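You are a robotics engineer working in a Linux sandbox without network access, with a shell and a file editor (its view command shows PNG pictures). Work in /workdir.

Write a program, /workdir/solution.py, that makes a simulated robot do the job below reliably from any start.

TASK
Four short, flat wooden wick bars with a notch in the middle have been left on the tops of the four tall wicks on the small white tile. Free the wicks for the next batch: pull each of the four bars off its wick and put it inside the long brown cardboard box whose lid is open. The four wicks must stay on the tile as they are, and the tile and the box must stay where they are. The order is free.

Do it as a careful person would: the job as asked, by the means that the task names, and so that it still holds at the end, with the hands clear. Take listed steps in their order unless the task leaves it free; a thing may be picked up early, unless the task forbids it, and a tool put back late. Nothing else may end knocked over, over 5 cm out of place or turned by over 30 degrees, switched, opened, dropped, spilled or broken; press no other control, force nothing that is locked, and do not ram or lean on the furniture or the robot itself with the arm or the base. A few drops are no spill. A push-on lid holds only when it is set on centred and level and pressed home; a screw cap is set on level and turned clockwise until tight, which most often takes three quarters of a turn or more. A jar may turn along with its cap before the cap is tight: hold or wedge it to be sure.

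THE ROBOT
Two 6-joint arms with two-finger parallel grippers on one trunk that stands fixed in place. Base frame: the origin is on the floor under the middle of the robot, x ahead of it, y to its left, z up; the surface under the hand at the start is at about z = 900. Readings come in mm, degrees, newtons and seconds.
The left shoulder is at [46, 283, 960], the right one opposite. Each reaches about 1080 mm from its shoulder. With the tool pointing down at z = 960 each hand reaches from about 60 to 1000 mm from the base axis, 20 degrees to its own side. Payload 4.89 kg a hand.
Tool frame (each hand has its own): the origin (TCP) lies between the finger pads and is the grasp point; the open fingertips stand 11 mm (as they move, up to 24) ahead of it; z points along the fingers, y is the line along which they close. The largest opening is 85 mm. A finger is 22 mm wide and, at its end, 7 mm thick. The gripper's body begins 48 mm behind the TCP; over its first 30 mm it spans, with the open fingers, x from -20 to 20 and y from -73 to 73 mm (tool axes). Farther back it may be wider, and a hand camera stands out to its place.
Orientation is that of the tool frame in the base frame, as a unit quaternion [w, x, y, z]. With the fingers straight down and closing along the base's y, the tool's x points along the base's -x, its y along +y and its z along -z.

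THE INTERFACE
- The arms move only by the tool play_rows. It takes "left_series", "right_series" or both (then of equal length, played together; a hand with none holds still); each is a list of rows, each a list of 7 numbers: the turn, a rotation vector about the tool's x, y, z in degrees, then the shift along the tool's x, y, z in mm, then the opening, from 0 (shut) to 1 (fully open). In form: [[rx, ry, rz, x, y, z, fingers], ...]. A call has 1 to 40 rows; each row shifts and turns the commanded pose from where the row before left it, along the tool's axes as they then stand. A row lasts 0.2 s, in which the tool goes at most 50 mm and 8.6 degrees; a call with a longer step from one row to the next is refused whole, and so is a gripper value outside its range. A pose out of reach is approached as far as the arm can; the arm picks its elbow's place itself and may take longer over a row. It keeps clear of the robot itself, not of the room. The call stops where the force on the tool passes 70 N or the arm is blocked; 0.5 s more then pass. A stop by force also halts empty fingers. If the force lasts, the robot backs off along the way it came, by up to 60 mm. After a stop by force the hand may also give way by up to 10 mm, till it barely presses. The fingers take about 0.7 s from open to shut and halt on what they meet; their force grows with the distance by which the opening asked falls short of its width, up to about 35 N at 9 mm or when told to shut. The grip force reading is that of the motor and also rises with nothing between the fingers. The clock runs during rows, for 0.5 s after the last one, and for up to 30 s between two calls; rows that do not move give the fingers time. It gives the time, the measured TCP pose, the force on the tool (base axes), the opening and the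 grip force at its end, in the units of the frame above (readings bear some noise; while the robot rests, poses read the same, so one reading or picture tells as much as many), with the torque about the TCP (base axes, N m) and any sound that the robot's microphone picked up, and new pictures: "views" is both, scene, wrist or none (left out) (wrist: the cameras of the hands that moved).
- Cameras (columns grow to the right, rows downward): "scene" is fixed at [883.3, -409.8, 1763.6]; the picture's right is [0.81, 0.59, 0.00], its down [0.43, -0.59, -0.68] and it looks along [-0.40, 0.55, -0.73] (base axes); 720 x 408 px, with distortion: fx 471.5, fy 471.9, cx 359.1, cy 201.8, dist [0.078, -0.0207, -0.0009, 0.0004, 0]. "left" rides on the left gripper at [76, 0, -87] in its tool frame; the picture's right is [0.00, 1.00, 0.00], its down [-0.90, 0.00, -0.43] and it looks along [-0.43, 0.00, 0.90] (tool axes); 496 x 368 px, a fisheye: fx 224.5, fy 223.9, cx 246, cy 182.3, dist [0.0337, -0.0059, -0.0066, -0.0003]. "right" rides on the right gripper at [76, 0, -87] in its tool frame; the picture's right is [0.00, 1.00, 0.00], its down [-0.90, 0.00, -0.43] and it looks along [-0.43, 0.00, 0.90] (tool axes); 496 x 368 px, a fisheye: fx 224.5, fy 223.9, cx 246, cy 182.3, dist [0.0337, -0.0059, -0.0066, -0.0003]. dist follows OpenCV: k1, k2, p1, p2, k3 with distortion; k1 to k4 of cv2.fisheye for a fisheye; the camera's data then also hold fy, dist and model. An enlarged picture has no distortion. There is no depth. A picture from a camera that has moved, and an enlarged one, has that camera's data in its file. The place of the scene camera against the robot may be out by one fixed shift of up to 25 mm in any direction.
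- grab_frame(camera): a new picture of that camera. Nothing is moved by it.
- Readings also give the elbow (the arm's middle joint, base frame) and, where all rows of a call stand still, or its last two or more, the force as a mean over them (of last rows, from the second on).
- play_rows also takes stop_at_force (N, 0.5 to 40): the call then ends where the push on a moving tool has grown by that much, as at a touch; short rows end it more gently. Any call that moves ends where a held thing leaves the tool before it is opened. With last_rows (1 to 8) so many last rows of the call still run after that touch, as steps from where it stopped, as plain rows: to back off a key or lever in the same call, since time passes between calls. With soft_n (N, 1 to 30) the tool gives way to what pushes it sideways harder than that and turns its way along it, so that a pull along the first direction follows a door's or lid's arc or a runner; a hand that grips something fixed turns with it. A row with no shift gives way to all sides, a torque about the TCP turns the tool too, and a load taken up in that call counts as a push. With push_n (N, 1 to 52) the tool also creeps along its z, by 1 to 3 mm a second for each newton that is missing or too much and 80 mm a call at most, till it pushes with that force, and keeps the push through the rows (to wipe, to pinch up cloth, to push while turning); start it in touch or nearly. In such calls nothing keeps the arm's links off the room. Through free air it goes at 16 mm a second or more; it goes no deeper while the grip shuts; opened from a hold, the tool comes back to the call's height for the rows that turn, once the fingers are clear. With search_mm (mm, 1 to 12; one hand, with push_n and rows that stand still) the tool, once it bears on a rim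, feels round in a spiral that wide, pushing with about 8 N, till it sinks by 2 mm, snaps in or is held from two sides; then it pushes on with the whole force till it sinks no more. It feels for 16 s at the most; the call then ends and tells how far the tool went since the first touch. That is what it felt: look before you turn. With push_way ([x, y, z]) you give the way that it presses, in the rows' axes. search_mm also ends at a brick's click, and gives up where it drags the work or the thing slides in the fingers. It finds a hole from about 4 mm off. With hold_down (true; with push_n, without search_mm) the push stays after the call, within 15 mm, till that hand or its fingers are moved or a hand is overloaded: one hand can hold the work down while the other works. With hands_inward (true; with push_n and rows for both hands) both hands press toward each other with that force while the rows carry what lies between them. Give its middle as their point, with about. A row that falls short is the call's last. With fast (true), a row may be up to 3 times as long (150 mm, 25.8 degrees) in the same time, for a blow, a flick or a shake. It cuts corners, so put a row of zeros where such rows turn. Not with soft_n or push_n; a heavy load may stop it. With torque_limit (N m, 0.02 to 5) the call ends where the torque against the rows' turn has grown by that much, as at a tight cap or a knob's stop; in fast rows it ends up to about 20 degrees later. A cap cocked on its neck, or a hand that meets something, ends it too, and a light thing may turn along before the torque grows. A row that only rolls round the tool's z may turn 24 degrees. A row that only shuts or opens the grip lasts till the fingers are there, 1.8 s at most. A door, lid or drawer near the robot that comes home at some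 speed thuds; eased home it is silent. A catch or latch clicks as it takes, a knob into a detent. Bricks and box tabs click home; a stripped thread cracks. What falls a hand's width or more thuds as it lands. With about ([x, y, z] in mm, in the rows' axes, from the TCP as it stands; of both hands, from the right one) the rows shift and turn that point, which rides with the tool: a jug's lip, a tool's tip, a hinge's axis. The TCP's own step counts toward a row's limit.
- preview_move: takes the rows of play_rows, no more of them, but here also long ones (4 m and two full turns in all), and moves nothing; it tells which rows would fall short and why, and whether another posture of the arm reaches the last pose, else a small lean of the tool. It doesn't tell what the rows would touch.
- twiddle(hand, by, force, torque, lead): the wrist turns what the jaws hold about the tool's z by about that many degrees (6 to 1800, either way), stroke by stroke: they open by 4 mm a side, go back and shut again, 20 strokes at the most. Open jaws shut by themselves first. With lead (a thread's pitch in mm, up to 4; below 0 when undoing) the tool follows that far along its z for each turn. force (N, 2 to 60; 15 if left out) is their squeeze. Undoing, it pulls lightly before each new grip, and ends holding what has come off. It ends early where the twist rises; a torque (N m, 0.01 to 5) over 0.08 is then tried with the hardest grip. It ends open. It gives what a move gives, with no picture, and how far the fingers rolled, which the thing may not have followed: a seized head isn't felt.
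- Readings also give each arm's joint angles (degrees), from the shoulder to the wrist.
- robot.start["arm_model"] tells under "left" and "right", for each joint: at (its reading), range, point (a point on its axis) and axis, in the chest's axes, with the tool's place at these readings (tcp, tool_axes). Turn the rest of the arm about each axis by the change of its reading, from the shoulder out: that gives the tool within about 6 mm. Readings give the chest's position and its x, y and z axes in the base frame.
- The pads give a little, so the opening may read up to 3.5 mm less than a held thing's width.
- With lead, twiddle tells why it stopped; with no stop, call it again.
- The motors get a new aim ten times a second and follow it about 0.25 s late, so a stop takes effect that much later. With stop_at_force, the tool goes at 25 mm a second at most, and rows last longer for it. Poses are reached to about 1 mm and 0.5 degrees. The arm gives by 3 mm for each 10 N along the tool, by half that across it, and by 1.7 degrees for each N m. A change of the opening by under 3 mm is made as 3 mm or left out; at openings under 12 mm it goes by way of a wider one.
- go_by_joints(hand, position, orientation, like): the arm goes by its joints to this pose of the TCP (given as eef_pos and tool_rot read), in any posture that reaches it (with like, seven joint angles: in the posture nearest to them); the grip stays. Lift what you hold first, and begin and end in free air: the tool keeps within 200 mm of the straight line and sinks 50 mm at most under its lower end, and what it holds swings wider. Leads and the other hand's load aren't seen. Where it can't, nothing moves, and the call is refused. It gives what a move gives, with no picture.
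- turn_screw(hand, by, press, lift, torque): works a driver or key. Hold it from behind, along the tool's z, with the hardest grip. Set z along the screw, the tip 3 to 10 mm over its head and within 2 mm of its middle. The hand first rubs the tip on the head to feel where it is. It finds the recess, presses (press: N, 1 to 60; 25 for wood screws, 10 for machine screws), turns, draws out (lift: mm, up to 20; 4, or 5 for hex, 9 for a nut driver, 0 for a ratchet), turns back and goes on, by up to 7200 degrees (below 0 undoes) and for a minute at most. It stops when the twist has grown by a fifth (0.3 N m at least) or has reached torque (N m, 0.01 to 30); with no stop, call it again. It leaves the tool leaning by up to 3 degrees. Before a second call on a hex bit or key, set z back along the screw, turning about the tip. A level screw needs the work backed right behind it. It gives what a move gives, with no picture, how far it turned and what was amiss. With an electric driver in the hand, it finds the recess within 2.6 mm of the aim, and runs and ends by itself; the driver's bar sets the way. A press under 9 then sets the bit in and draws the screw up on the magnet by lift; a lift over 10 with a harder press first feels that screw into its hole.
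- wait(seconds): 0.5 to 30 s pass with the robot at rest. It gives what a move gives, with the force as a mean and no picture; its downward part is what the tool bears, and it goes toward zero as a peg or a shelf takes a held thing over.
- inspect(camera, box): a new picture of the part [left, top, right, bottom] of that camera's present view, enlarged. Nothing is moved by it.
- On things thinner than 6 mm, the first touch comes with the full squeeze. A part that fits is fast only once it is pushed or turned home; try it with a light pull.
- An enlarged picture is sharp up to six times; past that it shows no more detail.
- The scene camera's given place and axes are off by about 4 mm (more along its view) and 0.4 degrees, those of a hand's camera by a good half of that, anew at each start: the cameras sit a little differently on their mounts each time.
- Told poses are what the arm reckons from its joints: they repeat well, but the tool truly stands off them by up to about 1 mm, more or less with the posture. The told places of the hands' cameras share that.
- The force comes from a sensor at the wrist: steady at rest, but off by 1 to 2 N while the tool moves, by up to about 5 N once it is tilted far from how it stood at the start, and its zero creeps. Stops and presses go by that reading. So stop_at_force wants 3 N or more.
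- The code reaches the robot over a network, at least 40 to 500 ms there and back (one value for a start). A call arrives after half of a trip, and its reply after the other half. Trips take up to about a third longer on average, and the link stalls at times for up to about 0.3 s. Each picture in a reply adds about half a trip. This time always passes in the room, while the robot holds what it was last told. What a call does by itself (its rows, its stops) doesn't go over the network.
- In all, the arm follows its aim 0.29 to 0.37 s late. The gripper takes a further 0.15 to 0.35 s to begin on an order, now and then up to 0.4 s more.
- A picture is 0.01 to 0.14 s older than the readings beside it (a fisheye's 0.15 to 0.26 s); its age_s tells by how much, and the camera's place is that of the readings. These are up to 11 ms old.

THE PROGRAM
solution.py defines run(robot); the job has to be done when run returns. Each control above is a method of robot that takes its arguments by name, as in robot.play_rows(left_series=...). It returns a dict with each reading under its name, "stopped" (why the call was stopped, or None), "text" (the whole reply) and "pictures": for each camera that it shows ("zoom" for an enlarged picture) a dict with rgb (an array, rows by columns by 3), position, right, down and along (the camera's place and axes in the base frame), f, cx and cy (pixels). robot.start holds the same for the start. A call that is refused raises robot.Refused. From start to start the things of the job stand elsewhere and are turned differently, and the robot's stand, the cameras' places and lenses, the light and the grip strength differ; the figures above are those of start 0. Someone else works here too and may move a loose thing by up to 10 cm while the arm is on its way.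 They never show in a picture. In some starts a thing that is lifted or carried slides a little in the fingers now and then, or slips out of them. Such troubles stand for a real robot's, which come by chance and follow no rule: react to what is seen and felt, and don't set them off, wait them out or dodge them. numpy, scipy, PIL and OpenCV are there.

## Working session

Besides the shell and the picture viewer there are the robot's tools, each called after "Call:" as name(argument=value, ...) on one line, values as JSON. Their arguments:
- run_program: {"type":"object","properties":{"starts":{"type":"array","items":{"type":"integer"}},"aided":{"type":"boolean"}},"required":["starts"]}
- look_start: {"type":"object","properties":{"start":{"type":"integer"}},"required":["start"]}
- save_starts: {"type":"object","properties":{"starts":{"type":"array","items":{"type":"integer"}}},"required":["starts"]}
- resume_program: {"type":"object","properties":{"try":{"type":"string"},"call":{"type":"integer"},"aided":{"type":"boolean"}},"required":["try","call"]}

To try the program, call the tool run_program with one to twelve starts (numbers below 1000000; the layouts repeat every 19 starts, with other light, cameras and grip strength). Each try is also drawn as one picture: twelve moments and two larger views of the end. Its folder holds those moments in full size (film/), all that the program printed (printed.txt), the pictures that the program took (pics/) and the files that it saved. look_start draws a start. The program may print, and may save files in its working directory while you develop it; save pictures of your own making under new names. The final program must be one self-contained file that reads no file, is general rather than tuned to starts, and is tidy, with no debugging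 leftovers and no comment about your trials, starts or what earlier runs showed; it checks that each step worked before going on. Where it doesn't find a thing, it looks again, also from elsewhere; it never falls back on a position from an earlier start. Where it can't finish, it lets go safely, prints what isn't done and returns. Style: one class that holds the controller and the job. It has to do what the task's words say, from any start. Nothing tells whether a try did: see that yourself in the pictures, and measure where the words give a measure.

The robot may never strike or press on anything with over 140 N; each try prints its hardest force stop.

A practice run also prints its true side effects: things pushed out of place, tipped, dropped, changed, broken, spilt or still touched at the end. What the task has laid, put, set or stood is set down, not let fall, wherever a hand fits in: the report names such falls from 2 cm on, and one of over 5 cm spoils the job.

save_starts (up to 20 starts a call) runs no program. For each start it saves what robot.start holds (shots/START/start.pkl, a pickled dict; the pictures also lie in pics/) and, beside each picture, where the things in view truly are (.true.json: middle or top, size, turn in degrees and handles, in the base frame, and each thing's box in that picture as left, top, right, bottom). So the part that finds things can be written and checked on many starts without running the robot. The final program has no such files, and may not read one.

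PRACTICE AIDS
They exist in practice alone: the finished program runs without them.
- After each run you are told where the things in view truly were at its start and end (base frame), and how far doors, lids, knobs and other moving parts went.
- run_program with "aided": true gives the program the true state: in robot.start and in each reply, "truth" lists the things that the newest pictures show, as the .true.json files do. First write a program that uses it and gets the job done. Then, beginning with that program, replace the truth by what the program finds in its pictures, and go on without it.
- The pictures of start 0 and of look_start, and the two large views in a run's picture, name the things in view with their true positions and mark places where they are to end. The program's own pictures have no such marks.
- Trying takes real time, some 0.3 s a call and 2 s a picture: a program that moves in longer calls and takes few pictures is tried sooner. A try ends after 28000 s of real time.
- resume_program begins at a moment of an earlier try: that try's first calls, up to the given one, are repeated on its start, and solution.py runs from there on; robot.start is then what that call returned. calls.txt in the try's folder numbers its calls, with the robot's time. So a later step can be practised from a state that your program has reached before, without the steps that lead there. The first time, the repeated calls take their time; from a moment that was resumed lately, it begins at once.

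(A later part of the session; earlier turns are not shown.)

Call:
run_program(starts=[1,6,11,13,16,17], aided=true)

```text
start 1: the program ran to its end; ended at 48 s after 33 calls; force stops 0; side effects: none; picture: runs/010_start1/film.png
truly, at the start (base frame, mm): wooden wick bar middle [810.0, -39.0, 1058.0], turned -90.0 degrees; two-jar gift box middle [333.0, -61.0, 969.0], turned -156.0 degrees; wooden wick bar middle [871.0, -26.0, 1058.0], turned -90.0 degrees; wooden wick bar middle [815.0, 67.0, 1058.0], turned -90.0 degrees; wooden wick bar middle [865.0, 69.0, 1058.0], turned -90.0 degrees; two-jar gift box lid middle [366.0, -134.0, 1083.0], turned to 125.0 degrees (shut 0.0, open 125.0); small gift box lid middle [597.0, 275.0, 949.0], turned to -0.0 degrees (shut 0.0, open 125.0); candle snuffer middle [485.0, 160.0, 920.0], turned -90.0 degrees; small gift box middle [600.0, 275.0, 924.0], turned -90.0 degrees; snuffer bell middle [485.0, 40.0, 914.0], turned to 0.2 degrees (shut 0.0, open 85.0); lighter button middle [485.0, -108.0, 923.0], slid to -0.0 (shut 0.0, open 4.0); long candle lighter middle [485.0, -141.0, 910.0], turned -90.0 degrees; candle tin middle [662.0, 30.0, 918.0], turned -90.0 degrees; plastic wax spatula middle [575.0, -20.0, 906.0], turned -90.0 degrees; tall gift box lid middle [896.0, 265.0, 1039.0], turned to -0.0 degrees (shut 0.0, open 125.0); tabbed wick middle [815.0, 67.0, 982.0], turned -90.0 degrees
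truly, at the end (base frame, mm): wooden wick bar middle [810.0, -39.0, 1058.0], turned -90.0 degrees; two-jar gift box middle [333.0, -61.0, 969.0], turned -156.0 degrees; wooden wick bar middle [871.0, -26.0, 1058.0], turned -90.0 degrees; wooden wick bar middle [815.0, 67.0, 1058.0], turned -90.0 degrees; wooden wick bar middle [865.0, 69.0, 1058.0], turned -90.0 degrees; tabbed wick middle [815.0, 67.0, 982.0], turned -90.0 degrees; tabbed wick middle [810.0, -39.0, 982.0], turned -90.0 degrees; tabbed wick middle [865.0, 69.0, 982.0], turned -90.0 degrees; tabbed wick middle [870.0, -25.0, 982.0], turned -90.0 degrees; wick tile middle [840.0, 20.0, 903.0], turned -90.0 degrees; glass jar middle [840.0, -145.0, 964.0], turned -90.0 degrees; candle tin middle [697.0, -52.0, 918.0], turned -90.0 degrees; candle tin middle [662.0, 30.0, 918.0], turned -90.0 degrees; tall gift box lid middle [896.0, 265.0, 1039.0], turned to -0.0 degrees (shut 0.0, open 125.0); candle tin middle [652.0, -112.0, 918.0], turned -90.0 degrees; cedar jar candle middle [1050.0, -30.0, 964.0], turned -90.0 degrees
truly, parts that move: two-jar gift box lid turns from 0 (shut) to 125 (open) degrees: 125 at the start, 125 to 125 on the way, 125 at the end; small gift box lid turns from 0 (shut) to 125 (open) degrees: -0 at the start, -0 to -0 on the way, -0 at the end; snuffer bell turns from 0 (shut) to 85 (open) degrees: 0.2 at the start, 0.2 to 0.2 on the way, 0.2 at the end; lighter button slides from 0 (shut) to 4 (open) mm: -0 at the start, -0 to -0 on the way, -0 at the end; tall gift box lid turns from 0 (shut) to 125 (open) degrees: -0 at the start, -0 to -0 on the way, -0 at the end; large star knob turns from 0 (shut) to 180 (open) degrees: 0 at the start, 0 to 0 on the way, 0 at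 the end
STOP stopped in row 8 (right hand): the arm was blocked (upper arm on something outside); the commanded pose is now the measured one
travel err [ 4.9 57.2 -5.1]
[[0.68, -0.4, 0.04], [0.62, 0.6, -0.45], [-0.52, -0.4, -0.07], [-0.03, -0.3, 0.16], [0.04, -0.3, 0.09], [0.46, 0.8, -0.03]]
[[-0.74, -0.2, 0.13], [-0.74, -0.2, 0.13], [-0.81, -0.2, 0.2]] [ 0.9 -0.2 -0.9]

start 6: the program ran to its end; ended at 37 s after 33 calls; force stops 0; side effects: none; picture: runs/010_start6/film.png
truly, at the start (base frame, mm): wooden wick bar middle [910.0, 11.0, 1058.0], turned -90.0 degrees; two-jar gift box middle [421.0, 34.0, 969.0], turned 138.0 degrees; wooden wick bar middle [971.0, 24.0, 1058.0], turned -90.0 degrees; wooden wick bar middle [915.0, 117.0, 1058.0], turned -90.0 degrees; wooden wick bar middle [965.0, 119.0, 1058.0], turned -90.0 degrees; two-jar gift box lid middle [367.0, -26.0, 1083.0], turned to 125.0 degrees (shut 0.0, open 125.0); lighter button middle [585.0, -58.0, 923.0], slid to -0.0 (shut 0.0, open 4.0); long candle lighter middle [585.0, -91.0, 910.0], turned -90.0 degrees; gold jar lid middle [606.0, -338.0, 908.0], turned -90.0 degrees; snuffer bell middle [585.0, 90.0, 914.0], turned to 0.2 degrees (shut 0.0, open 85.0); plain jar candle middle [770.0, -230.0, 964.0], turned -90.0 degrees; plastic wax spatula middle [675.0, 30.0, 906.0], turned -90.0 degrees; candle tin middle [752.0, -62.0, 918.0], turned -90.0 degrees; gold jar lid middle [685.0, -350.0, 908.0], turned -90.0 degrees
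truly, at the end (base frame, mm): wooden wick bar middle [910.0, 11.0, 1058.0], turned -90.0 degrees; two-jar gift box middle [421.0, 34.0, 969.0], turned 138.0 degrees; wooden wick bar middle [971.0, 24.0, 1058.0], turned -90.0 degrees; wooden wick bar middle [915.0, 117.0, 1058.0], turned -90.0 degrees; wooden wick bar middle [965.0, 119.0, 1058.0], turned -90.0 degrees; tabbed wick middle [915.0, 117.0, 982.0], turned -90.0 degrees; tabbed wick middle [910.0, 11.0, 982.0], turned -90.0 degrees; tabbed wick middle [965.0, 119.0, 982.0], turned -90.0 degrees; tabbed wick middle [970.0, 25.0, 982.0], turned -90.0 degrees; wick tile middle [940.0, 70.0, 903.0], turned -90.0 degrees; glass jar middle [940.0, -95.0, 964.0], turned -90.0 degrees; candle tin middle [797.0, -2.0, 918.0], turned -90.0 degrees; candle tin middle [762.0, 80.0, 918.0], turned -90.0 degrees; tall gift box lid middle [996.0, 315.0, 1039.0], turned to -0.0 degrees (shut 0.0, open 125.0); candle tin middle [752.0, -62.0, 918.0], turned -90.0 degrees; cedar jar candle middle [1150.0, 20.0, 964.0], turned -90.0 degrees
truly, parts that move: two-jar gift box lid turns from 0 (shut) to 125 (open) degrees: 125 at the start, 125 to 125 on the way, 125 at the end; lighter button slides from 0 (shut) to 4 (open) mm: -0 at the start, -0 to -0 on the way, -0 at the end; snuffer bell turns from 0 (shut) to 85 (open) degrees: 0.2 at the start, 0.2 to 0.2 on the way, 0.2 at the end; tall gift box lid turns from 0 (shut) to 125 (open) degrees: -0 at the start, -0 to -0 on the way, -0 at the end
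[[-0.37, 0.02, -0.2], [0.36, -0.08, -0.88], [-0.51, -0.09, -0.2], [-0.51, -0.09, -0.2], [0.57, 0.67, 0.66], [-0.3, 0.02, -0.13]]
[[-0.3, 0.02, -0.13], [-0.3, 0.02, -0.13], [-0.3, 0.02, -0.13]] [-0.3 -0.5 -0.7]

start 11: the program ran to its end; ended at 49 s after 33 calls; force stops 0; side effects: none; picture: runs/010_start11/film.png
truly, at the start (base frame, mm): wooden wick bar middle [910.0, 161.0, 1058.0], turned -90.0 degrees; two-jar gift box middle [487.0, 120.0, 969.0], turned 87.0 degrees; wooden wick bar middle [971.0, 174.0, 1058.0], turned -90.0 degrees; wooden wick bar middle [915.0, 267.0, 1058.0], turned -90.0 degrees; wooden wick bar middle [965.0, 269.0, 1058.0], turned -90.0 degrees; two-jar gift box lid middle [407.0, 124.0, 1083.0], turned to 125.0 degrees (shut 0.0, open 125.0); lighter button middle [585.0, 92.0, 923.0], slid to -0.0 (shut 0.0, open 4.0); candle snuffer middle [585.0, 360.0, 920.0], turned -90.0 degrees; snuffer bell middle [585.0, 240.0, 914.0], turned to 0.2 degrees (shut 0.0, open 85.0); long candle lighter middle [585.0, 59.0, 910.0], turned -90.0 degrees; gold jar lid middle [606.0, -188.0, 908.0], turned -90.0 degrees; small gift box lid middle [697.0, 475.0, 949.0], turned to -0.0 degrees (shut 0.0, open 125.0)
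truly, at the end (base frame, mm): wooden wick bar middle [910.0, 161.0, 1058.0], turned -90.0 degrees; two-jar gift box middle [487.0, 120.0, 969.0], turned 87.0 degrees; wooden wick bar middle [971.0, 174.0, 1058.0], turned -90.0 degrees; wooden wick bar middle [915.0, 267.0, 1058.0], turned -90.0 degrees; wooden wick bar middle [965.0, 269.0, 1058.0], turned -90.0 degrees; tabbed wick middle [915.0, 267.0, 982.0], turned -90.0 degrees; tabbed wick middle [910.0, 161.0, 982.0], turned -90.0 degrees; tabbed wick middle [965.0, 269.0, 982.0], turned -90.0 degrees; tabbed wick middle [970.0, 175.0, 982.0], turned -90.0 degrees; wick tile middle [940.0, 220.0, 903.0], turned -90.0 degrees; glass jar middle [940.0, 55.0, 964.0], turned -90.0 degrees; candle tin middle [797.0, 148.0, 918.0], turned -90.0 degrees; candle tin middle [762.0, 230.0, 918.0], turned -90.0 degrees; gold jar lid middle [1150.0, 170.0, 1023.0], turned -90.0 degrees; tall gift box lid middle [996.0, 465.0, 1039.0], turned to -0.0 degrees (shut 0.0, open 125.0); candle tin middle [752.0, 88.0, 918.0], turned -90.0 degrees
truly, parts that move: two-jar gift box lid turns from 0 (shut) to 125 (open) degrees: 125 at the start, 125 to 125 on the way, 125 at the end; lighter button slides from 0 (shut) to 4 (open) mm: -0 at the start, -0 to -0 on the way, -0 at the end; snuffer bell turns from 0 (shut) to 85 (open) degrees: 0.2 at the start, 0.2 to 0.2 on the way, 0.2 at the end; small gift box lid turns from 0 (shut) to 125 (open) degrees: -0 at the start, -0 to -0 on the way, -0 at the end; tall gift box lid turns from 0 (shut) to 125 (open) degrees: -0 at the start, -0 to -0 on the way, -0 at the end
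[[0.12, 0.4, -0.26], [0.12, 0.4, -0.26], [-0.2, -0.4, 0.72], [0.32, -0.3, 0.1], [0.12, 0.6, -0.26], [-0.08, -0.8, -0.48]]
[[-0.76, 0.6, 0.56], [-0.76, 0.6, 0.56], [-0.76, 0.6, 0.56]] [ 0.2  0.3 -0.4]

start 13: the program ran to its end; ended at 42 s after 33 calls; force stops 0; side effects: none; picture: runs/010_start13/film.png
truly, at the start (base frame, mm): wooden wick bar middle [810.0, -39.0, 1058.0], turned -90.0 degrees; two-jar gift box middle [329.0, -23.0, 969.0], turned -78.0 degrees; wooden wick bar middle [871.0, -26.0, 1058.0], turned -90.0 degrees; wooden wick bar middle [815.0, 67.0, 1058.0], turned -90.0 degrees; wooden wick bar middle [865.0, 69.0, 1058.0], turned -90.0 degrees; two-jar gift box lid middle [408.0, -6.0, 1083.0], turned to 125.0 degrees (shut 0.0, open 125.0); small gift box lid middle [597.0, 275.0, 949.0], turned to -0.0 degrees (shut 0.0, open 125.0); lighter button middle [485.0, -108.0, 923.0], slid to -0.0 (shut 0.0, open 4.0); candle snuffer middle [485.0, 160.0, 920.0], turned -90.0 degrees; small gift box middle [600.0, 275.0, 924.0], turned -90.0 degrees; long candle lighter middle [485.0, -141.0, 910.0], turned -90.0 degrees; plain jar candle middle [670.0, -280.0, 964.0], turned -90.0 degrees; snuffer bell middle [485.0, 40.0, 914.0], turned to 0.2 degrees (shut 0.0, open 85.0); candle tin middle [652.0, -112.0, 918.0], turned -90.0 degrees; plastic wax spatula middle [575.0, -20.0, 906.0], turned -90.0 degrees; gold jar lid middle [506.0, -388.0, 908.0], turned -90.0 degrees
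truly, at the end (base frame, mm): wooden wick bar middle [810.0, -39.0, 1058.0], turned -90.0 degrees; two-jar gift box middle [329.0, -23.0, 969.0], turned -78.0 degrees; wooden wick bar middle [871.0, -26.0, 1058.0], turned -90.0 degrees; wooden wick bar middle [815.0, 67.0, 1058.0], turned -90.0 degrees; wooden wick bar middle [865.0, 69.0, 1058.0], turned -90.0 degrees; tabbed wick middle [815.0, 67.0, 982.0], turned -90.0 degrees; tabbed wick middle [810.0, -39.0, 982.0], turned -90.0 degrees; tabbed wick middle [865.0, 69.0, 982.0], turned -90.0 degrees; tabbed wick middle [870.0, -25.0, 982.0], turned -90.0 degrees; wick tile middle [840.0, 20.0, 903.0], turned -90.0 degrees; glass jar middle [840.0, -145.0, 964.0], turned -90.0 degrees; candle tin middle [697.0, -52.0, 918.0], turned -90.0 degrees; candle tin middle [662.0, 30.0, 918.0], turned -90.0 degrees; tall gift box lid middle [896.0, 265.0, 1039.0], turned to -0.0 degrees (shut 0.0, open 125.0); candle tin middle [652.0, -112.0, 918.0], turned -90.0 degrees; cedar jar candle middle [1050.0, -30.0, 964.0], turned -90.0 degrees
truly, parts that move: two-jar gift box lid turns from 0 (shut) to 125 (open) degrees: 125 at the start, 125 to 125 on the way, 125 at the end; small gift box lid turns from 0 (shut) to 125 (open) degrees: -0 at the start, -0 to -0 on the way, -0 at the end; lighter button slides from 0 (shut) to 4 (open) mm: -0 at the start, -0 to -0 on the way, -0 at the end; snuffer bell turns from 0 (shut) to 85 (open) degrees: 0.2 at the start, 0.2 to 0.2 on the way, 0.2 at the end; large star knob turns from 0 (shut) to 180 (open) degrees: 0 at the start, 0 to 0 on the way, 0 at the end; boss head slides from 40 (shut) to 60 (open) mm: 40 at the start, 40 to 40 on the way, 40 at the end; tall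 gift box lid turns from 0 (shut) to 125 (open) degrees: -0 at the start, -0 to -0 on the way, -0 at the end
STOP stopped in row 9 (right hand): the arm was blocked; the commanded pose is now the measured one
travel err [ 17.5  50.6 -16.1]
[[0.03, 0.4, 0.23], [0.04, 0.2, -0.05], [0.04, 0.2, -0.05], [0.61, -0.8, -0.17], [-0.52, -0.0, -0.21], [0.11, 0.4, 0.16]]
[[0.11, 0.4, 0.16], [0.11, 0.4, 0.16], [0.11, 0.4, 0.16]] [ 0.6 -0.2 -1. ]

start 16: the program ran to its end; ended at 37 s after 33 calls; force stops 0; side effects: none; picture: runs/010_start16/film.png
truly, at the start (base frame, mm): wooden wick bar middle [810.0, 61.0, 1058.0], turned -90.0 degrees; two-jar gift box middle [358.0, -5.0, 969.0], turned -119.0 degrees; wooden wick bar middle [871.0, 74.0, 1058.0], turned -90.0 degrees; wooden wick bar middle [815.0, 167.0, 1058.0], turned -90.0 degrees; wooden wick bar middle [865.0, 169.0, 1058.0], turned -90.0 degrees; two-jar gift box lid middle [429.0, -44.0, 1083.0], turned to 125.0 degrees (shut 0.0, open 125.0); lighter button middle [485.0, -8.0, 923.0], slid to -0.0 (shut 0.0, open 4.0); long candle lighter middle [485.0, -41.0, 910.0], turned -90.0 degrees; snuffer bell middle [485.0, 140.0, 914.0], turned to 0.2 degrees (shut 0.0, open 85.0); gold jar lid middle [506.0, -288.0, 908.0], turned -90.0 degrees; candle snuffer middle [485.0, 260.0, 920.0], turned -90.0 degrees; plain jar candle middle [670.0, -180.0, 964.0], turned -90.0 degrees
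truly, at the end (base frame, mm): wooden wick bar middle [810.0, 61.0, 1058.0], turned -90.0 degrees; two-jar gift box middle [358.0, -5.0, 969.0], turned -119.0 degrees; wooden wick bar middle [871.0, 74.0, 1058.0], turned -90.0 degrees; wooden wick bar middle [815.0, 167.0, 1058.0], turned -90.0 degrees; wooden wick bar middle [865.0, 169.0, 1058.0], turned -90.0 degrees; tabbed wick middle [815.0, 167.0, 982.0], turned -90.0 degrees; tabbed wick middle [810.0, 61.0, 982.0], turned -90.0 degrees; tabbed wick middle [865.0, 169.0, 982.0], turned -90.0 degrees; tabbed wick middle [870.0, 75.0, 982.0], turned -90.0 degrees; wick tile middle [840.0, 120.0, 903.0], turned -90.0 degrees; glass jar middle [840.0, -45.0, 964.0], turned -90.0 degrees; candle tin middle [697.0, 48.0, 918.0], turned -90.0 degrees; candle tin middle [662.0, 130.0, 918.0], turned -90.0 degrees; gold jar lid middle [1050.0, 70.0, 1023.0], turned -90.0 degrees; tall gift box lid middle [896.0, 365.0, 1039.0], turned to -0.0 degrees (shut 0.0, open 125.0); candle tin middle [652.0, -12.0, 918.0], turned -90.0 degrees
truly, parts that move: two-jar gift box lid turns from 0 (shut) to 125 (open) degrees: 125 at the start, 125 to 125 on the way, 125 at the end; lighter button slides from 0 (shut) to 4 (open) mm: -0 at the start, -0 to -0 on the way, -0 at the end; snuffer bell turns from 0 (shut) to 85 (open) degrees: 0.2 at the start, 0.2 to 0.2 on the way, 0.2 at the end; large star knob turns from 0 (shut) to 180 (open) degrees: 0 at the start, 0 to 0 on the way, 0 at the end; boss head slides from 40 (shut) to 60 (open) mm: 40 at the start, 40 to 40 on the way, 40 at the end; probe arm slides from 25 (shut) to 0 (open) mm: 25 at the start, 25 to 25 on the way, 25 at the end; tall gift box lid turns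 from 0 (shut) to 125 (open) degrees: -0 at the start, -0 to -0 on the way, -0 at the end
STOP stopped in row 9 (right hand): the arm was blocked (upper arm on something outside); the commanded pose is now the measured one
travel err [ 5.6 58.1 -8.5]
[[0.62, 0.0, -0.45], [0.05, -0.0, -0.33], [-0.02, -0.0, -0.27], [-0.11, -0.5, 0.37], [-0.25, 0.3, 0.08], [-0.18, 0.3, 0.15]]
[[0.25, -0.3, 0.17], [0.25, -0.3, 0.17], [0.25, -0.3, 0.17]] [ 1.1 -0.1 -0.7]

start 17: the program ran to its end; ended at 48 s after 33 calls; force stops 0; side effects: none; picture: runs/010_start17/film.png
truly, at the start (base frame, mm): wooden wick bar middle [910.0, 61.0, 1058.0], turned -90.0 degrees; two-jar gift box middle [408.0, -91.0, 969.0], turned 118.0 degrees; wooden wick bar middle [971.0, 74.0, 1058.0], turned -90.0 degrees; wooden wick bar middle [915.0, 167.0, 1058.0], turned -90.0 degrees; wooden wick bar middle [965.0, 169.0, 1058.0], turned -90.0 degrees; two-jar gift box lid middle [337.0, -129.0, 1083.0], turned to 125.0 degrees (shut 0.0, open 125.0); lighter button middle [585.0, -8.0, 923.0], slid to -0.0 (shut 0.0, open 4.0); long candle lighter middle [585.0, -41.0, 910.0], turned -90.0 degrees; candle snuffer middle [585.0, 260.0, 920.0], turned -90.0 degrees; snuffer bell middle [585.0, 140.0, 914.0], turned to 0.2 degrees (shut 0.0, open 85.0); gold jar lid middle [606.0, -288.0, 908.0], turned -90.0 degrees
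truly, at the end (base frame, mm): wooden wick bar middle [910.0, 61.0, 1058.0], turned -90.0 degrees; two-jar gift box middle [408.0, -91.0, 969.0], turned 118.0 degrees; wooden wick bar middle [971.0, 74.0, 1058.0], turned -90.0 degrees; wooden wick bar middle [915.0, 167.0, 1058.0], turned -90.0 degrees; wooden wick bar middle [965.0, 169.0, 1058.0], turned -90.0 degrees; tabbed wick middle [910.0, 61.0, 982.0], turned -90.0 degrees; tabbed wick middle [965.0, 169.0, 982.0], turned -90.0 degrees; tabbed wick middle [970.0, 75.0, 982.0], turned -90.0 degrees; wick tile middle [940.0, 120.0, 903.0], turned -90.0 degrees; glass jar middle [940.0, -45.0, 964.0], turned -90.0 degrees; candle tin middle [797.0, 48.0, 918.0], turned -90.0 degrees; candle tin middle [762.0, 130.0, 918.0], turned -90.0 degrees; gold jar lid middle [1150.0, 70.0, 1023.0], turned -90.0 degrees; tall gift box lid middle [996.0, 365.0, 1039.0], turned to -0.0 degrees (shut 0.0, open 125.0); candle tin middle [752.0, -12.0, 918.0], turned -90.0 degrees; cedar jar candle middle [1150.0, 70.0, 964.0], turned -90.0 degrees
truly, parts that move: two-jar gift box lid turns from 0 (shut) to 125 (open) degrees: 125 at the start, 125 to 125 on the way, 125 at the end; lighter button slides from 0 (shut) to 4 (open) mm: -0 at the start, -0 to -0 on the way, -0 at the end; snuffer bell turns from 0 (shut) to 85 (open) degrees: 0.2 at the start, 0.2 to 0.2 on the way, 0.2 at the end; tall gift box lid turns from 0 (shut) to 125 (open) degrees: -0 at the start, -0 to -0 on the way, -0 at the end; small gift box lid turns from 0 (shut) to 125 (open) degrees: -0 at the start, -0 to -0 on the way, -0 at the end
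[[-0.47, -0.1, 0.71], [-0.15, -0.1, -0.83], [-0.22, -0.0, -0.77], [-0.33, -0.1, 0.58], [0.03, 0.7, 0.37], [0.25, -0.3, 0.03]]
[[0.25, -0.3, 0.03], [0.25, -0.3, 0.03], [0.25, -0.3, 0.03]] [ 0.5  0.3 -0.8]
```

```bash
cd /workdir; ls; ls dev runs; cat dev/base.py dev/kin.py dev/c.py
```

```text
dev
pics
runs
shots
solution.py
start0
tab.py
dev:
base.py
c.py
col.py
e1.py
e2.py
e3.py
e4.py
e5.py
e6.py
g.py
kin.py
mont.py
reach.py

runs:
002_start0
003_start0
004_start0
005_start0
006_start0
007_start3
008_start3
009_start0
010_start1
010_start11
010_start13
010_start16
010_start17
010_start6
import numpy as np, pickle, cv2
from scipy.spatial.transform import Rotation as Rot
DOWN=np.diag([-1.,1,-1])
def rot(axis,deg):
    a=np.asarray(axis,float); return Rot.from_rotvec(a/np.linalg.norm(a)*np.radians(deg)).as_matrix()
X,Y,Z=np.eye(3)
def frame(z,y):
    z=np.asarray(z,float); z=z/np.linalg.norm(z); y=np.asarray(y,float); y=y-z*(y@z); y/=np.linalg.norm(y)
    return np.column_stack([np.cross(y,z),y,z])
class B:
    def __init__(s,robot):
        s.robot=robot; s.r=dict(robot.start); s.open={'left':1.,'right':1.}; s.log=[]
        for h in s.open: s.open[h]=min(1,s.r[h+'_finger_gap']/85) if s.r[h+'_gripper_force']<5 else 0
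    def upd(s,r):
        s.r.update(r); return r
    def pose(s,h):
        w,x,y,z=s.r[h+'_tool_rot']; return np.array(s.r[h+'_eef_pos']),Rot.from_quat([x,y,z,w]).as_matrix()
    def rows(s,h,p,R,step=40,turn=7,grip=None):
        p0,R0=s.pose(h); p=np.asarray(p,float)
        rv=Rot.from_matrix(R0.T@R).as_rotvec()
        n=max(1,int(np.ceil(max(np.linalg.norm(p-p0)/step,np.degrees(np.linalg.norm(rv))/turn))))
        g=s.open[h] if grip is None else grip
        out=[]
        for i in range(n):
            Ri=R0@Rot.from_rotvec(rv*i/n).as_matrix()
            out.append([*np.degrees(rv/n),*(Ri.T@(p-p0)/n),g])
        return [[float(v) for v in r] for r in out]
    def go(s,h,p,R=None,step=40,turn=7,grip=None,say=True,**kw):
        if R is None: R=s.pose(h)[1]
        if grip is not None: s.open[h]=grip
        rows=s.rows(h,p,R,step,turn)
        for i in range(0,len(rows),40):
            r=s.upd(s.robot.play_rows(**{h+'_series':rows[i:i+40]},**kw))
            if r['stopped']: break
        p1,R1=s.pose(h)
        if say: print('go',h,np.round(p,1),'err',np.round(p1-p,1),round(np.degrees(Rot.from_matrix(R1.T@R).magnitude()),1),'F',r[h+'_force'],'T',r[h+'_torque'],'gap',r[h+'_finger_gap'],r[h+'_gripper_force'],'q',r[h+'_joint angles'],r['stopped'] or '', r.get('sound',''))
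        return r
    def fine(s,h,p,R,**kw):
        r=s.go(h,p,R,**kw)
        if not r['stopped']: r=s.go(h,p,R)
        return r
    def grip(s,h,g):
        s.open[h]=g
        r=s.upd(s.robot.play_rows(**{h+'_series':[[0,0,0,0,0,0,g]]+[[0,0,0,0,0,0,g]]*2}))
        print('grip',g,'F',r[h+'_force'],'T',r[h+'_torque'],'gap',r[h+'_finger_gap'],r[h+'_gripper_force'],r['stopped'] or '')
        return r
    def px(s,cam,P):
        d=np.atleast_2d(P)-cam['position']; c=np.column_stack([d@cam['right'],d@cam['down'],d@cam['along']])
        K=np.array([[cam['f'],0,cam['cx']],[0,cam.get('fy',cam['f']),cam['cy']],[0,0,1]])
        if cam.get('model')=='fisheye': return cv2.fisheye.projectPoints(c[None],np.zeros(3),np.zeros(3),K,np.array(cam['dist']))[0][0]
        return cv2.projectPoints(c,np.zeros(3),np.zeros(3),K,np.array(cam.get('dist',np.zeros(5))))[0][:,0]
    def zoom(s,name,P,half):
        cam=s.robot.grab_frame(camera=name)['pictures'][name] if name!='scene' else s.robot.start['pictures']['scene'] if 'scene' in s.robot.start['pictures'] else s.robot.grab_frame(camera=name)['pictures'][name]
        u=s.px(cam,P)[0]; H,W=cam['rgb'].shape[:2]
        hx=half; hy=half*H/W
        u=np.clip(u,[hx,hy],[W-hx,H-hy])
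        r=s.robot.inspect(camera=name,box=[int(u[0]-hx),int(u[1]-hy),int(u[0]+hx),int(u[1]+hy)])
        return r
    def show(s,r=None):
        r=r or s.r
        print('   ',' | '.join(f"{t['name'].split()[-1]} {[int(v) for v in t['centre']]} y{t.get('yaw'):.0f} t{t.get('tilt')} {[int(v) for v in t.get('foot_top_z')]}" for t in r.get('truth',[]) if 'wick' in t['name'] or t['name']=='two-jar gift box'))
class Arm:
    def __init__(s,m,chest,axes):
        A=np.array(axes,float).T; c=np.array(chest,float)
        s.at=np.array(m['at']); s.range=np.array(m['range'])
        s.pt=np.array(m['point'])@A.T+c; s.ax=np.array(m['axis'])@A.T
        s.tcp=A@np.array(m['tcp'])+c; s.R=A@np.array(m['tool_axes']).T
    def fk(s,q):
        R=np.eye(3); t=np.zeros(3); pts=[]; axs=[]
        for i in range(7):
            pts.append(R@s.pt[i]+t); axs.append(R@s.ax[i])
            if i==2: continue
            Ri=rot(s.ax[i],q[i]-s.at[i])
            t=t+R@(s.pt[i]-Ri@s.pt[i]); R=R@Ri
        return R@s.tcp+t,R@s.R,np.array(pts),np.array(axs)
    def ik(s,p,R,q):
        q=np.array(q,float)
        for it in range(60):
            p1,R1,pts,axs=s.fk(q)
            e=np.r_[p-p1,200*Rot.from_matrix(R@R1.T).as_rotvec()]
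            if np.linalg.norm(e)<0.3: return q,True
            J=np.vstack([np.cross(axs,p1-pts).T,200*axs.T])
            d=np.degrees(np.linalg.solve(J.T@J+25*np.eye(7),J.T@e))
            d*=min(1,20/np.abs(d).max())
            q=np.clip(q+d,s.range[:,0],s.range[:,1])
        return q,False
class C(B):
    def __init__(s,robot):
        super().__init__(robot); st=robot.start
        s.arm={h:Arm(st['arm_model'][h],st['chest position'],st['chest axes']) for h in ('left','right')}
    def solve(s,h,p,R,bend=12):
        a=s.arm[h]
        for q7 in (0,120,-120):
            q,ok=a.ik(np.array(p,float),R,[10,20,0,70,100,80,q7])
            if ok and q[3]>bend and abs(q[6])<172: return q
    def travel(s,h,p,R):
        p=np.array(p,float); q1=s.solve(h,p,R,5); q0=np.array(s.r[h+'_joint angles']); p0,R0=s.pose(h)
        n=2
        while True:
            Rs=[R0]+[s.arm[h].fk(q0+(q1-q0)*i/n)[1] for i in range(1,n)]+[R]
            rv=[Rot.from_matrix(a.T@b).as_rotvec(degrees=True) for a,b in zip(Rs,Rs[1:])]
            if np.linalg.norm(rv,axis=1).max()<8 and np.linalg.norm(p-p0)/n<42: break
            n+=1
        rows=[[float(x) for x in (*v,*(Ri.T@(p-p0)/n),s.open[h])] for v,Ri in zip(rv,Rs)]
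        for i in range(0,n,40):
            r=s.upd(s.robot.play_rows(**{h+'_series':rows[i:i+40]}))
            if r['stopped']: print('STOP',r['stopped'])
        e=s.pose(h)[0]-p
        if np.linalg.norm(e)>3: print('travel err',e)
```

```bash
cd /workdir; cat dev/e4.py; echo ------; cat dev/e6.py; cat tab.py; cat dev/mont.py
```

```text
class C(B):
    def __init__(s,robot):
        super().__init__(robot); st=robot.start
        s.arm={h:Arm(st['arm_model'][h],st['chest position'],st['chest axes']) for h in ('left','right')}
    def solve(s,h,p,R,bend=12):
        a=s.arm[h]
        for q7 in (0,120,-120):
            q,ok=a.ik(np.array(p,float),R,[10,20,0,70,100,80,q7])
            if ok and q[3]>bend and abs(q[6])<172: return q
    def travel(s,h,p,R):
        p=np.array(p,float); q1=s.solve(h,p,R,5); q0=np.array(s.r[h+'_joint angles']); p0,R0=s.pose(h)
        n=2
        while True:
            Rs=[R0]+[s.arm[h].fk(q0+(q1-q0)*i/n)[1] for i in range(1,n)]+[R]
            rv=[Rot.from_matrix(a.T@b).as_rotvec(degrees=True) for a,b in zip(Rs,Rs[1:])]
            if np.linalg.norm(rv,axis=1).max()<8 and np.linalg.norm(p-p0)/n<42: break
            n+=1
        rows=[[float(x) for x in (*v,*(Ri.T@(p-p0)/n),s.open[h])] for v,Ri in zip(rv,Rs)]
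        for i in range(0,n,40):
            r=s.upd(s.robot.play_rows(**{h+'_series':rows[i:i+40]}))
            if r['stopped']: print('STOP',r['stopped'])
        e=s.pose(h)[0]-p
        if np.linalg.norm(e)>3: print('travel err',e)
def run(robot):
    b=C(robot); T=robot.start['truth']
    bars=sorted([np.array(t['centre']) for t in T if t['name']=='wooden wick bar'],key=lambda c:c[0])
    bars=sorted(bars[:2],key=lambda c:c[1])+sorted(bars[2:],key=lambda c:c[1])
    bc=np.array([t for t in T if t['name']=='two-jar gift box'][0]['centre']); piv=np.array([t for t in T if t['name']=='two-jar gift box lid'][0]['pivot'])
    byaw=[t for t in T if t['name']=='two-jar gift box'][0]['yaw']
    front=rot(Z,byaw)@Y; front*=np.sign(front@(bc-piv))
    mid=np.mean(bars,0)
    H='left' if b.solve('left',[*bc[:2],1230],DOWN) is not None else 'right'; O='right' if H=='left' else 'left'; sg=1 if H=='left' else -1
    b.travel(O,[330,-sg*480,1330],DOWN)
    Rb=np.column_stack([front,np.cross(-Z,front),-Z])
    for d in (0,6,-6,12,-12):
        if b.solve(H,[*bc[:2],1000],rot(Z,d)@Rb) is not None: Rb=rot(Z,d)@Rb; print('skew',d); break
    b.travel(H,[*bc[:2],1230],DOWN); robot.grab_frame(camera=H); b.zoom(H,[*bc[:2],1038],130)
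    beta=52-5*sg
    R0=frame([0,-sg*np.sin(np.radians(beta)),-np.cos(np.radians(beta))],[-sg,0,0])
    for off in ([-90,sg*70,110],[-70,sg*140,60]):
        R=rot(Z,sg*35)@R0
        p=mid+off
        while b.solve(H,p,R) is None: p=p-[10,0,0]
        b.travel(H,p,R); b.zoom(H,mid,115)
    for k,c in enumerate(bars):
        for yaw in range(0,40,2):
            R=rot(Z,sg*yaw)@R0; p=c-R[:,2]*18
            if b.solve(H,p+[0,0,12],R) is not None: break
        print('== bar',k,c,'yaw',yaw)
        gap=2*(9/np.cos(np.radians(yaw))+17*np.tan(np.radians(yaw))+5)
        b.open[H]=gap/85
        b.travel(H,p-R[:,2]*75,R)
        b.zoom(H,c,100)
        b.go(H,p-R[:,2]*35,R,say=False)
        b.zoom(H,c,110)
        b.go(H,p,R,step=8,say=False)
        b.go(H,p,R)
        b.show(b.zoom(H,c,110))
        rows=[[0,0,0,0,0,0,float(g/85)] for g in np.arange(gap-3.2,12,-3.2)]+[[0]*7]*2
        b.open[H]=0
        r=b.upd(robot.play_rows(**{H+'_series':rows})); print('gap',r[H+'_finger_gap'],r[H+'_gripper_force'])
        b.show(b.zoom(H,c,110))
        b.go(H,p+[0,0,10],R,step=3,say=False)
        b.go(H,p+[0,0,10]+[-40,sg*30,40],R,step=20,say=False)
        b.show(b.zoom(H,b.pose(H)[0]+R[:,2]*18,110))
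        b.go(H,[700,p[1]+sg*50,1210],R,say=False)
        along=Rb[:,1]*[-12,12,-12,12][k]
        top=np.array([*bc[:2],1200])+along
        b.travel(H,top,Rb)
        b.show(b.zoom(H,[*bc[:2],1038],150))
        b.go(H,top-[0,0,80],Rb,say=False)
        robot.grab_frame(camera=H)
        b.go(H,top-[0,0,205],Rb,step=20,say=False)
        r=b.go(H,top-[0,0,240],Rb,step=4,stop_at_force=4)
        b.show(b.zoom(H,b.pose(H)[0]+Rb[:,2]*18,110))
        b.grip(H,26/85)
        b.go(H,top-[0,0,80],Rb,step=20,say=False)
        b.show(b.zoom(H,[*bc[:2],950],100))
        b.go(H,top,Rb,say=False)
------
def run(robot):
    b=C(robot); T=robot.start['truth']; H='left'
    bars=sorted([np.array(t['centre']) for t in T if t['name']=='wooden wick bar'],key=lambda c:c[0])
    bars=sorted(bars[:2],key=lambda c:c[1])+sorted(bars[2:],key=lambda c:c[1])
    bc=np.array([t for t in T if t['name']=='two-jar gift box'][0]['centre'])
    mid=np.mean(bars,0); meta=[]
    def snap(tag,box=None,cam=H):
        w=b.upd(robot.wait(seconds=0.5))
        r=robot.inspect(camera=cam,box=box) if box else robot.grab_frame(camera=cam)
        meta.append(dict(tag=tag,pic=r['pictures']['zoom' if box else cam],state={k:v for k,v in b.r.items() if k not in('pictures','truth','arm_model')}))
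    b.travel('right',[330,-480,1330],DOWN)
    u=b.px(robot.start['pictures']['scene'],mid)[0]; u=np.clip(u,[90,70],[630,338])
    snap('scene',[int(u[0]-90),int(u[1]-70),int(u[0]+90),int(u[1]+70)],'scene')
    b.travel(H,[380,40,1300],DOWN); snap('survey')
    p=np.array([*bc[:2],1190])
    b.travel(H,p,DOWN); snap('box',[106,0,386,280])
    def lean(beta,yaw): return rot(Z,yaw)@frame([0,-np.sin(np.radians(beta)),-np.cos(np.radians(beta))],[-1,0,0])
    for yaw in range(20,91,10):
        R=lean(42,yaw); p=mid-R@[17,0,125]
        if b.solve(H,p,R,20) is not None: break
    b.travel(H,p,R); snap('over',[116,20,376,280]); snap('pads',[126,160,366,330])
    c=bars[0]
    for yaw in range(0,40,2):
        R=lean(47,yaw); p=c-R[:,2]*13
        if b.solve(H,p+[0,0,12],R) is not None: break
    b.open[H]=42/85
    b.travel(H,p-R@[0,-40,75],R); snap('A',[136,80,356,300])
    b.go(H,p-R[:,2]*35,R,say=False); snap('B',[136,100,356,320])
    b.go(H,p,R,step=8,say=False); snap('C',[136,110,356,330])
    out=[]
    for i in range(6):
        p1,R1=b.pose(H); e=R1.T@(p-p1); out.append(np.round(e,2).tolist())
        b.upd(robot.play_rows(left_series=[[0,0,0,*map(float,e*0.8),42/85]]+[[0,0,0,0,0,0,42/85]]*2))
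    print(out)
    out=[]
    for i in range(3):
        b.upd(robot.play_rows(left_series=[[0,0,0,0,0,0,42/85]]*2)); p1,R1=b.pose(H); out.append(np.round(R1.T@(p-p1),2).tolist())
    print(out, np.round(b.arm[H].fk(b.r[H+'_joint angles'])[0]-p1,1))
    b.go(H,p-R[:,2]*75,R,step=10,say=False)
    pickle.dump(dict(meta=meta,start=robot.start),open('data.pkl','wb'))
import json,pickle,sys
for i in range(19):
    s=pickle.load(open(f'shots/{i}/start.pkl','rb'))
    print('---',i,'L',s['left_eef_pos'],'R',s['right_eef_pos'],'chest',s['chest position'],'cam',s['pictures']['scene']['position'], s['pictures']['scene']['rgb'].shape, s['pictures']['left']['rgb'].shape,s['pictures']['left']['model'], s['left_tool_rot'],s['right_tool_rot'])
    seen={}
    for c in ['scene','left','right']:
        for t in json.load(open(f'shots/{i}/pics/000_{c}.true.json'))['things']:
            seen.setdefault((t['name'],tuple(t['centre'])),[t,[]])[1].append(c[0])
    for k,(t,c) in sorted(seen.items()):
        if any(w in k[0] for w in ['wick','two-jar','tile']):
            print('  ',k[0],t['centre'],t.get('size'),t.get('yaw'),t.get('tilt'),t.get('foot_top_z'),t.get('pivot',''),t.get('now',''),''.join(c))
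import sys
from PIL import Image, ImageDraw
out=sys.argv[1]; cols=int(sys.argv[2]); fs=sys.argv[3:]
ims=[Image.open(f).convert('RGB') for f in fs]
w=max(i.width for i in ims); h=max(i.height for i in ims)
im=Image.new('RGB',(w*cols,h*((len(ims)+cols-1)//cols)))
for k,(i,f) in enumerate(zip(ims,fs)):
    ImageDraw.Draw(i).text((3,3),'/'.join(f.split('/')[-3:]),fill=(0,255,255))
    im.paste(i,(w*(k%cols),h*(k//cols)))
if im.width>1600: im=im.resize((1600,im.height*1600//im.width),Image.LANCZOS)
im.save(out)
```

```bash
cd /workdir; ls runs/010_start1 runs/010_start1/pics; cat runs/010_start1/printed.txt | head -30; python3 dev/mont.py /tmp/m.png 4 runs/010_start1/pics/*.png
```

```text
runs/010_start1:
calls.txt
data.pkl
film
film.png
pics
printed.txt
solution.py

runs/010_start1/pics:
000_left.json
000_left.png
000_right.json
000_right.png
000_scene.json
000_scene.png
003_zoom.json
003_zoom.png
007_left.json
007_left.png
010_zoom.json
010_zoom.png
015_zoom.json
015_zoom.png
017_zoom.json
017_zoom.png
021_zoom.json
021_zoom.png
024_zoom.json
024_zoom.png
028_zoom.json
028_zoom.png
STOP stopped in row 8 (right hand): the arm was blocked (upper arm on something outside); the commanded pose is now the measured one
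travel err [ 4.9 57.2 -5.1]
[[0.68, -0.4, 0.04], [0.62, 0.6, -0.45], [-0.52, -0.4, -0.07], [-0.03, -0.3, 0.16], [0.04, -0.3, 0.09], [0.46, 0.8, -0.03]]
[[-0.74, -0.2, 0.13], [-0.74, -0.2, 0.13], [-0.81, -0.2, 0.2]] [ 0.9 -0.2 -0.9]
```

View /tmp/m.png

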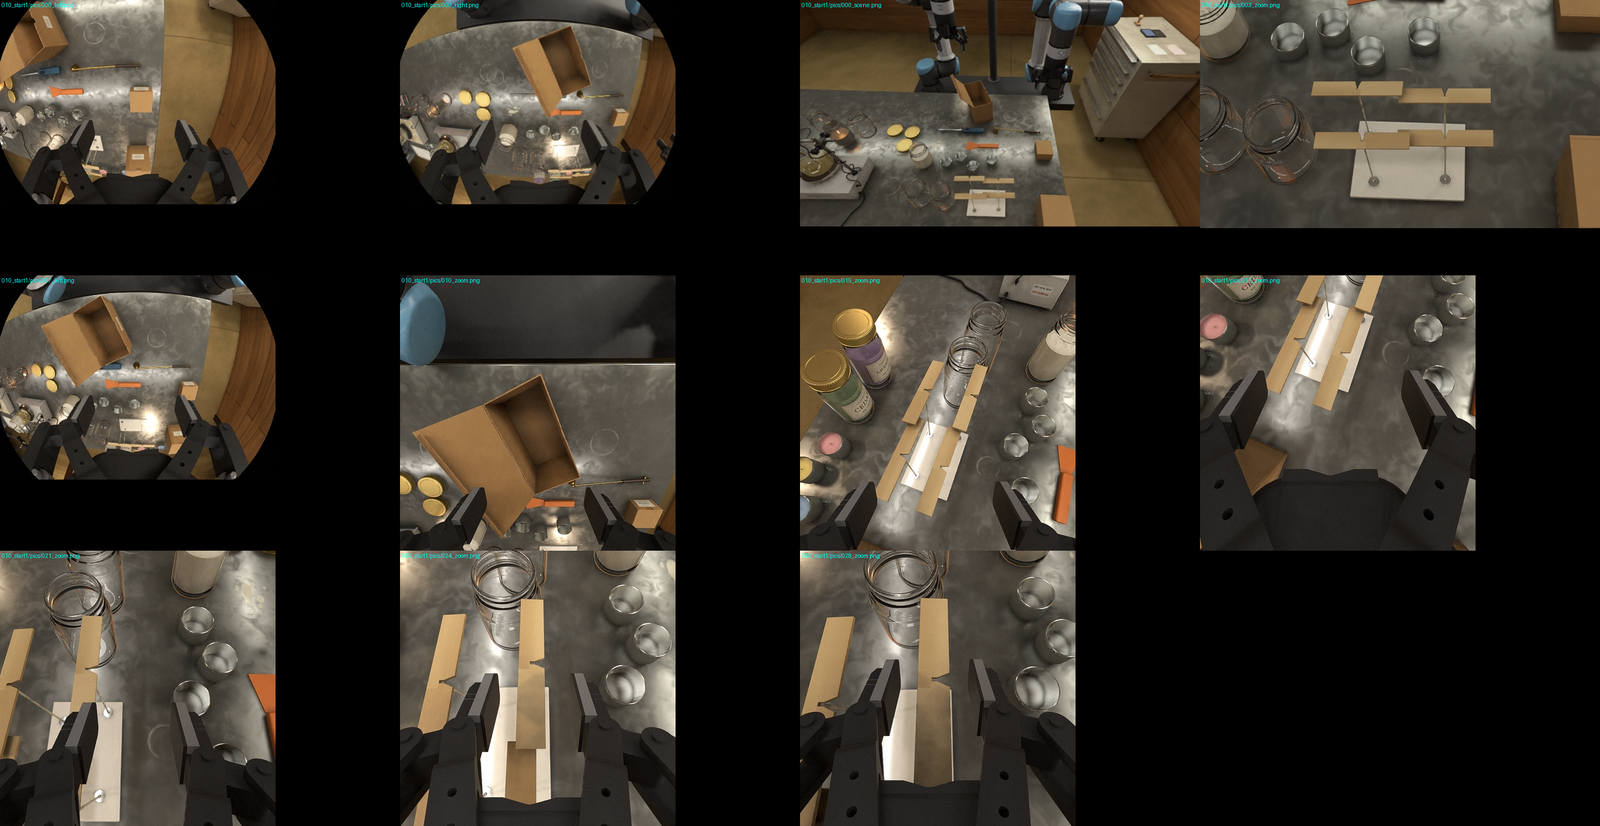

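```bash
cd /workdir; ls runs/010_start1/film; cat runs/010_start1/calls.txt | head -8; python3 dev/mont.py /tmp/m.png 2 runs/010_start1/film/0[0-3]*.png
```

```text
00_0s.png
01_7s.png
02_12s.png
03_12s.png
04_17s.png
05_23s.png
06_30s.png
07_36s.png
08_42s.png
09_42s.png
10_47s.png
11_48s.png
1 2.4 s play_rows
2 3.7 s wait
3 4.0 s inspect
4 7.3 s play_rows
5 8.6 s wait
6 8.9 s grab_frame
7 10.8 s play_rows
8 12.1 s wait
```

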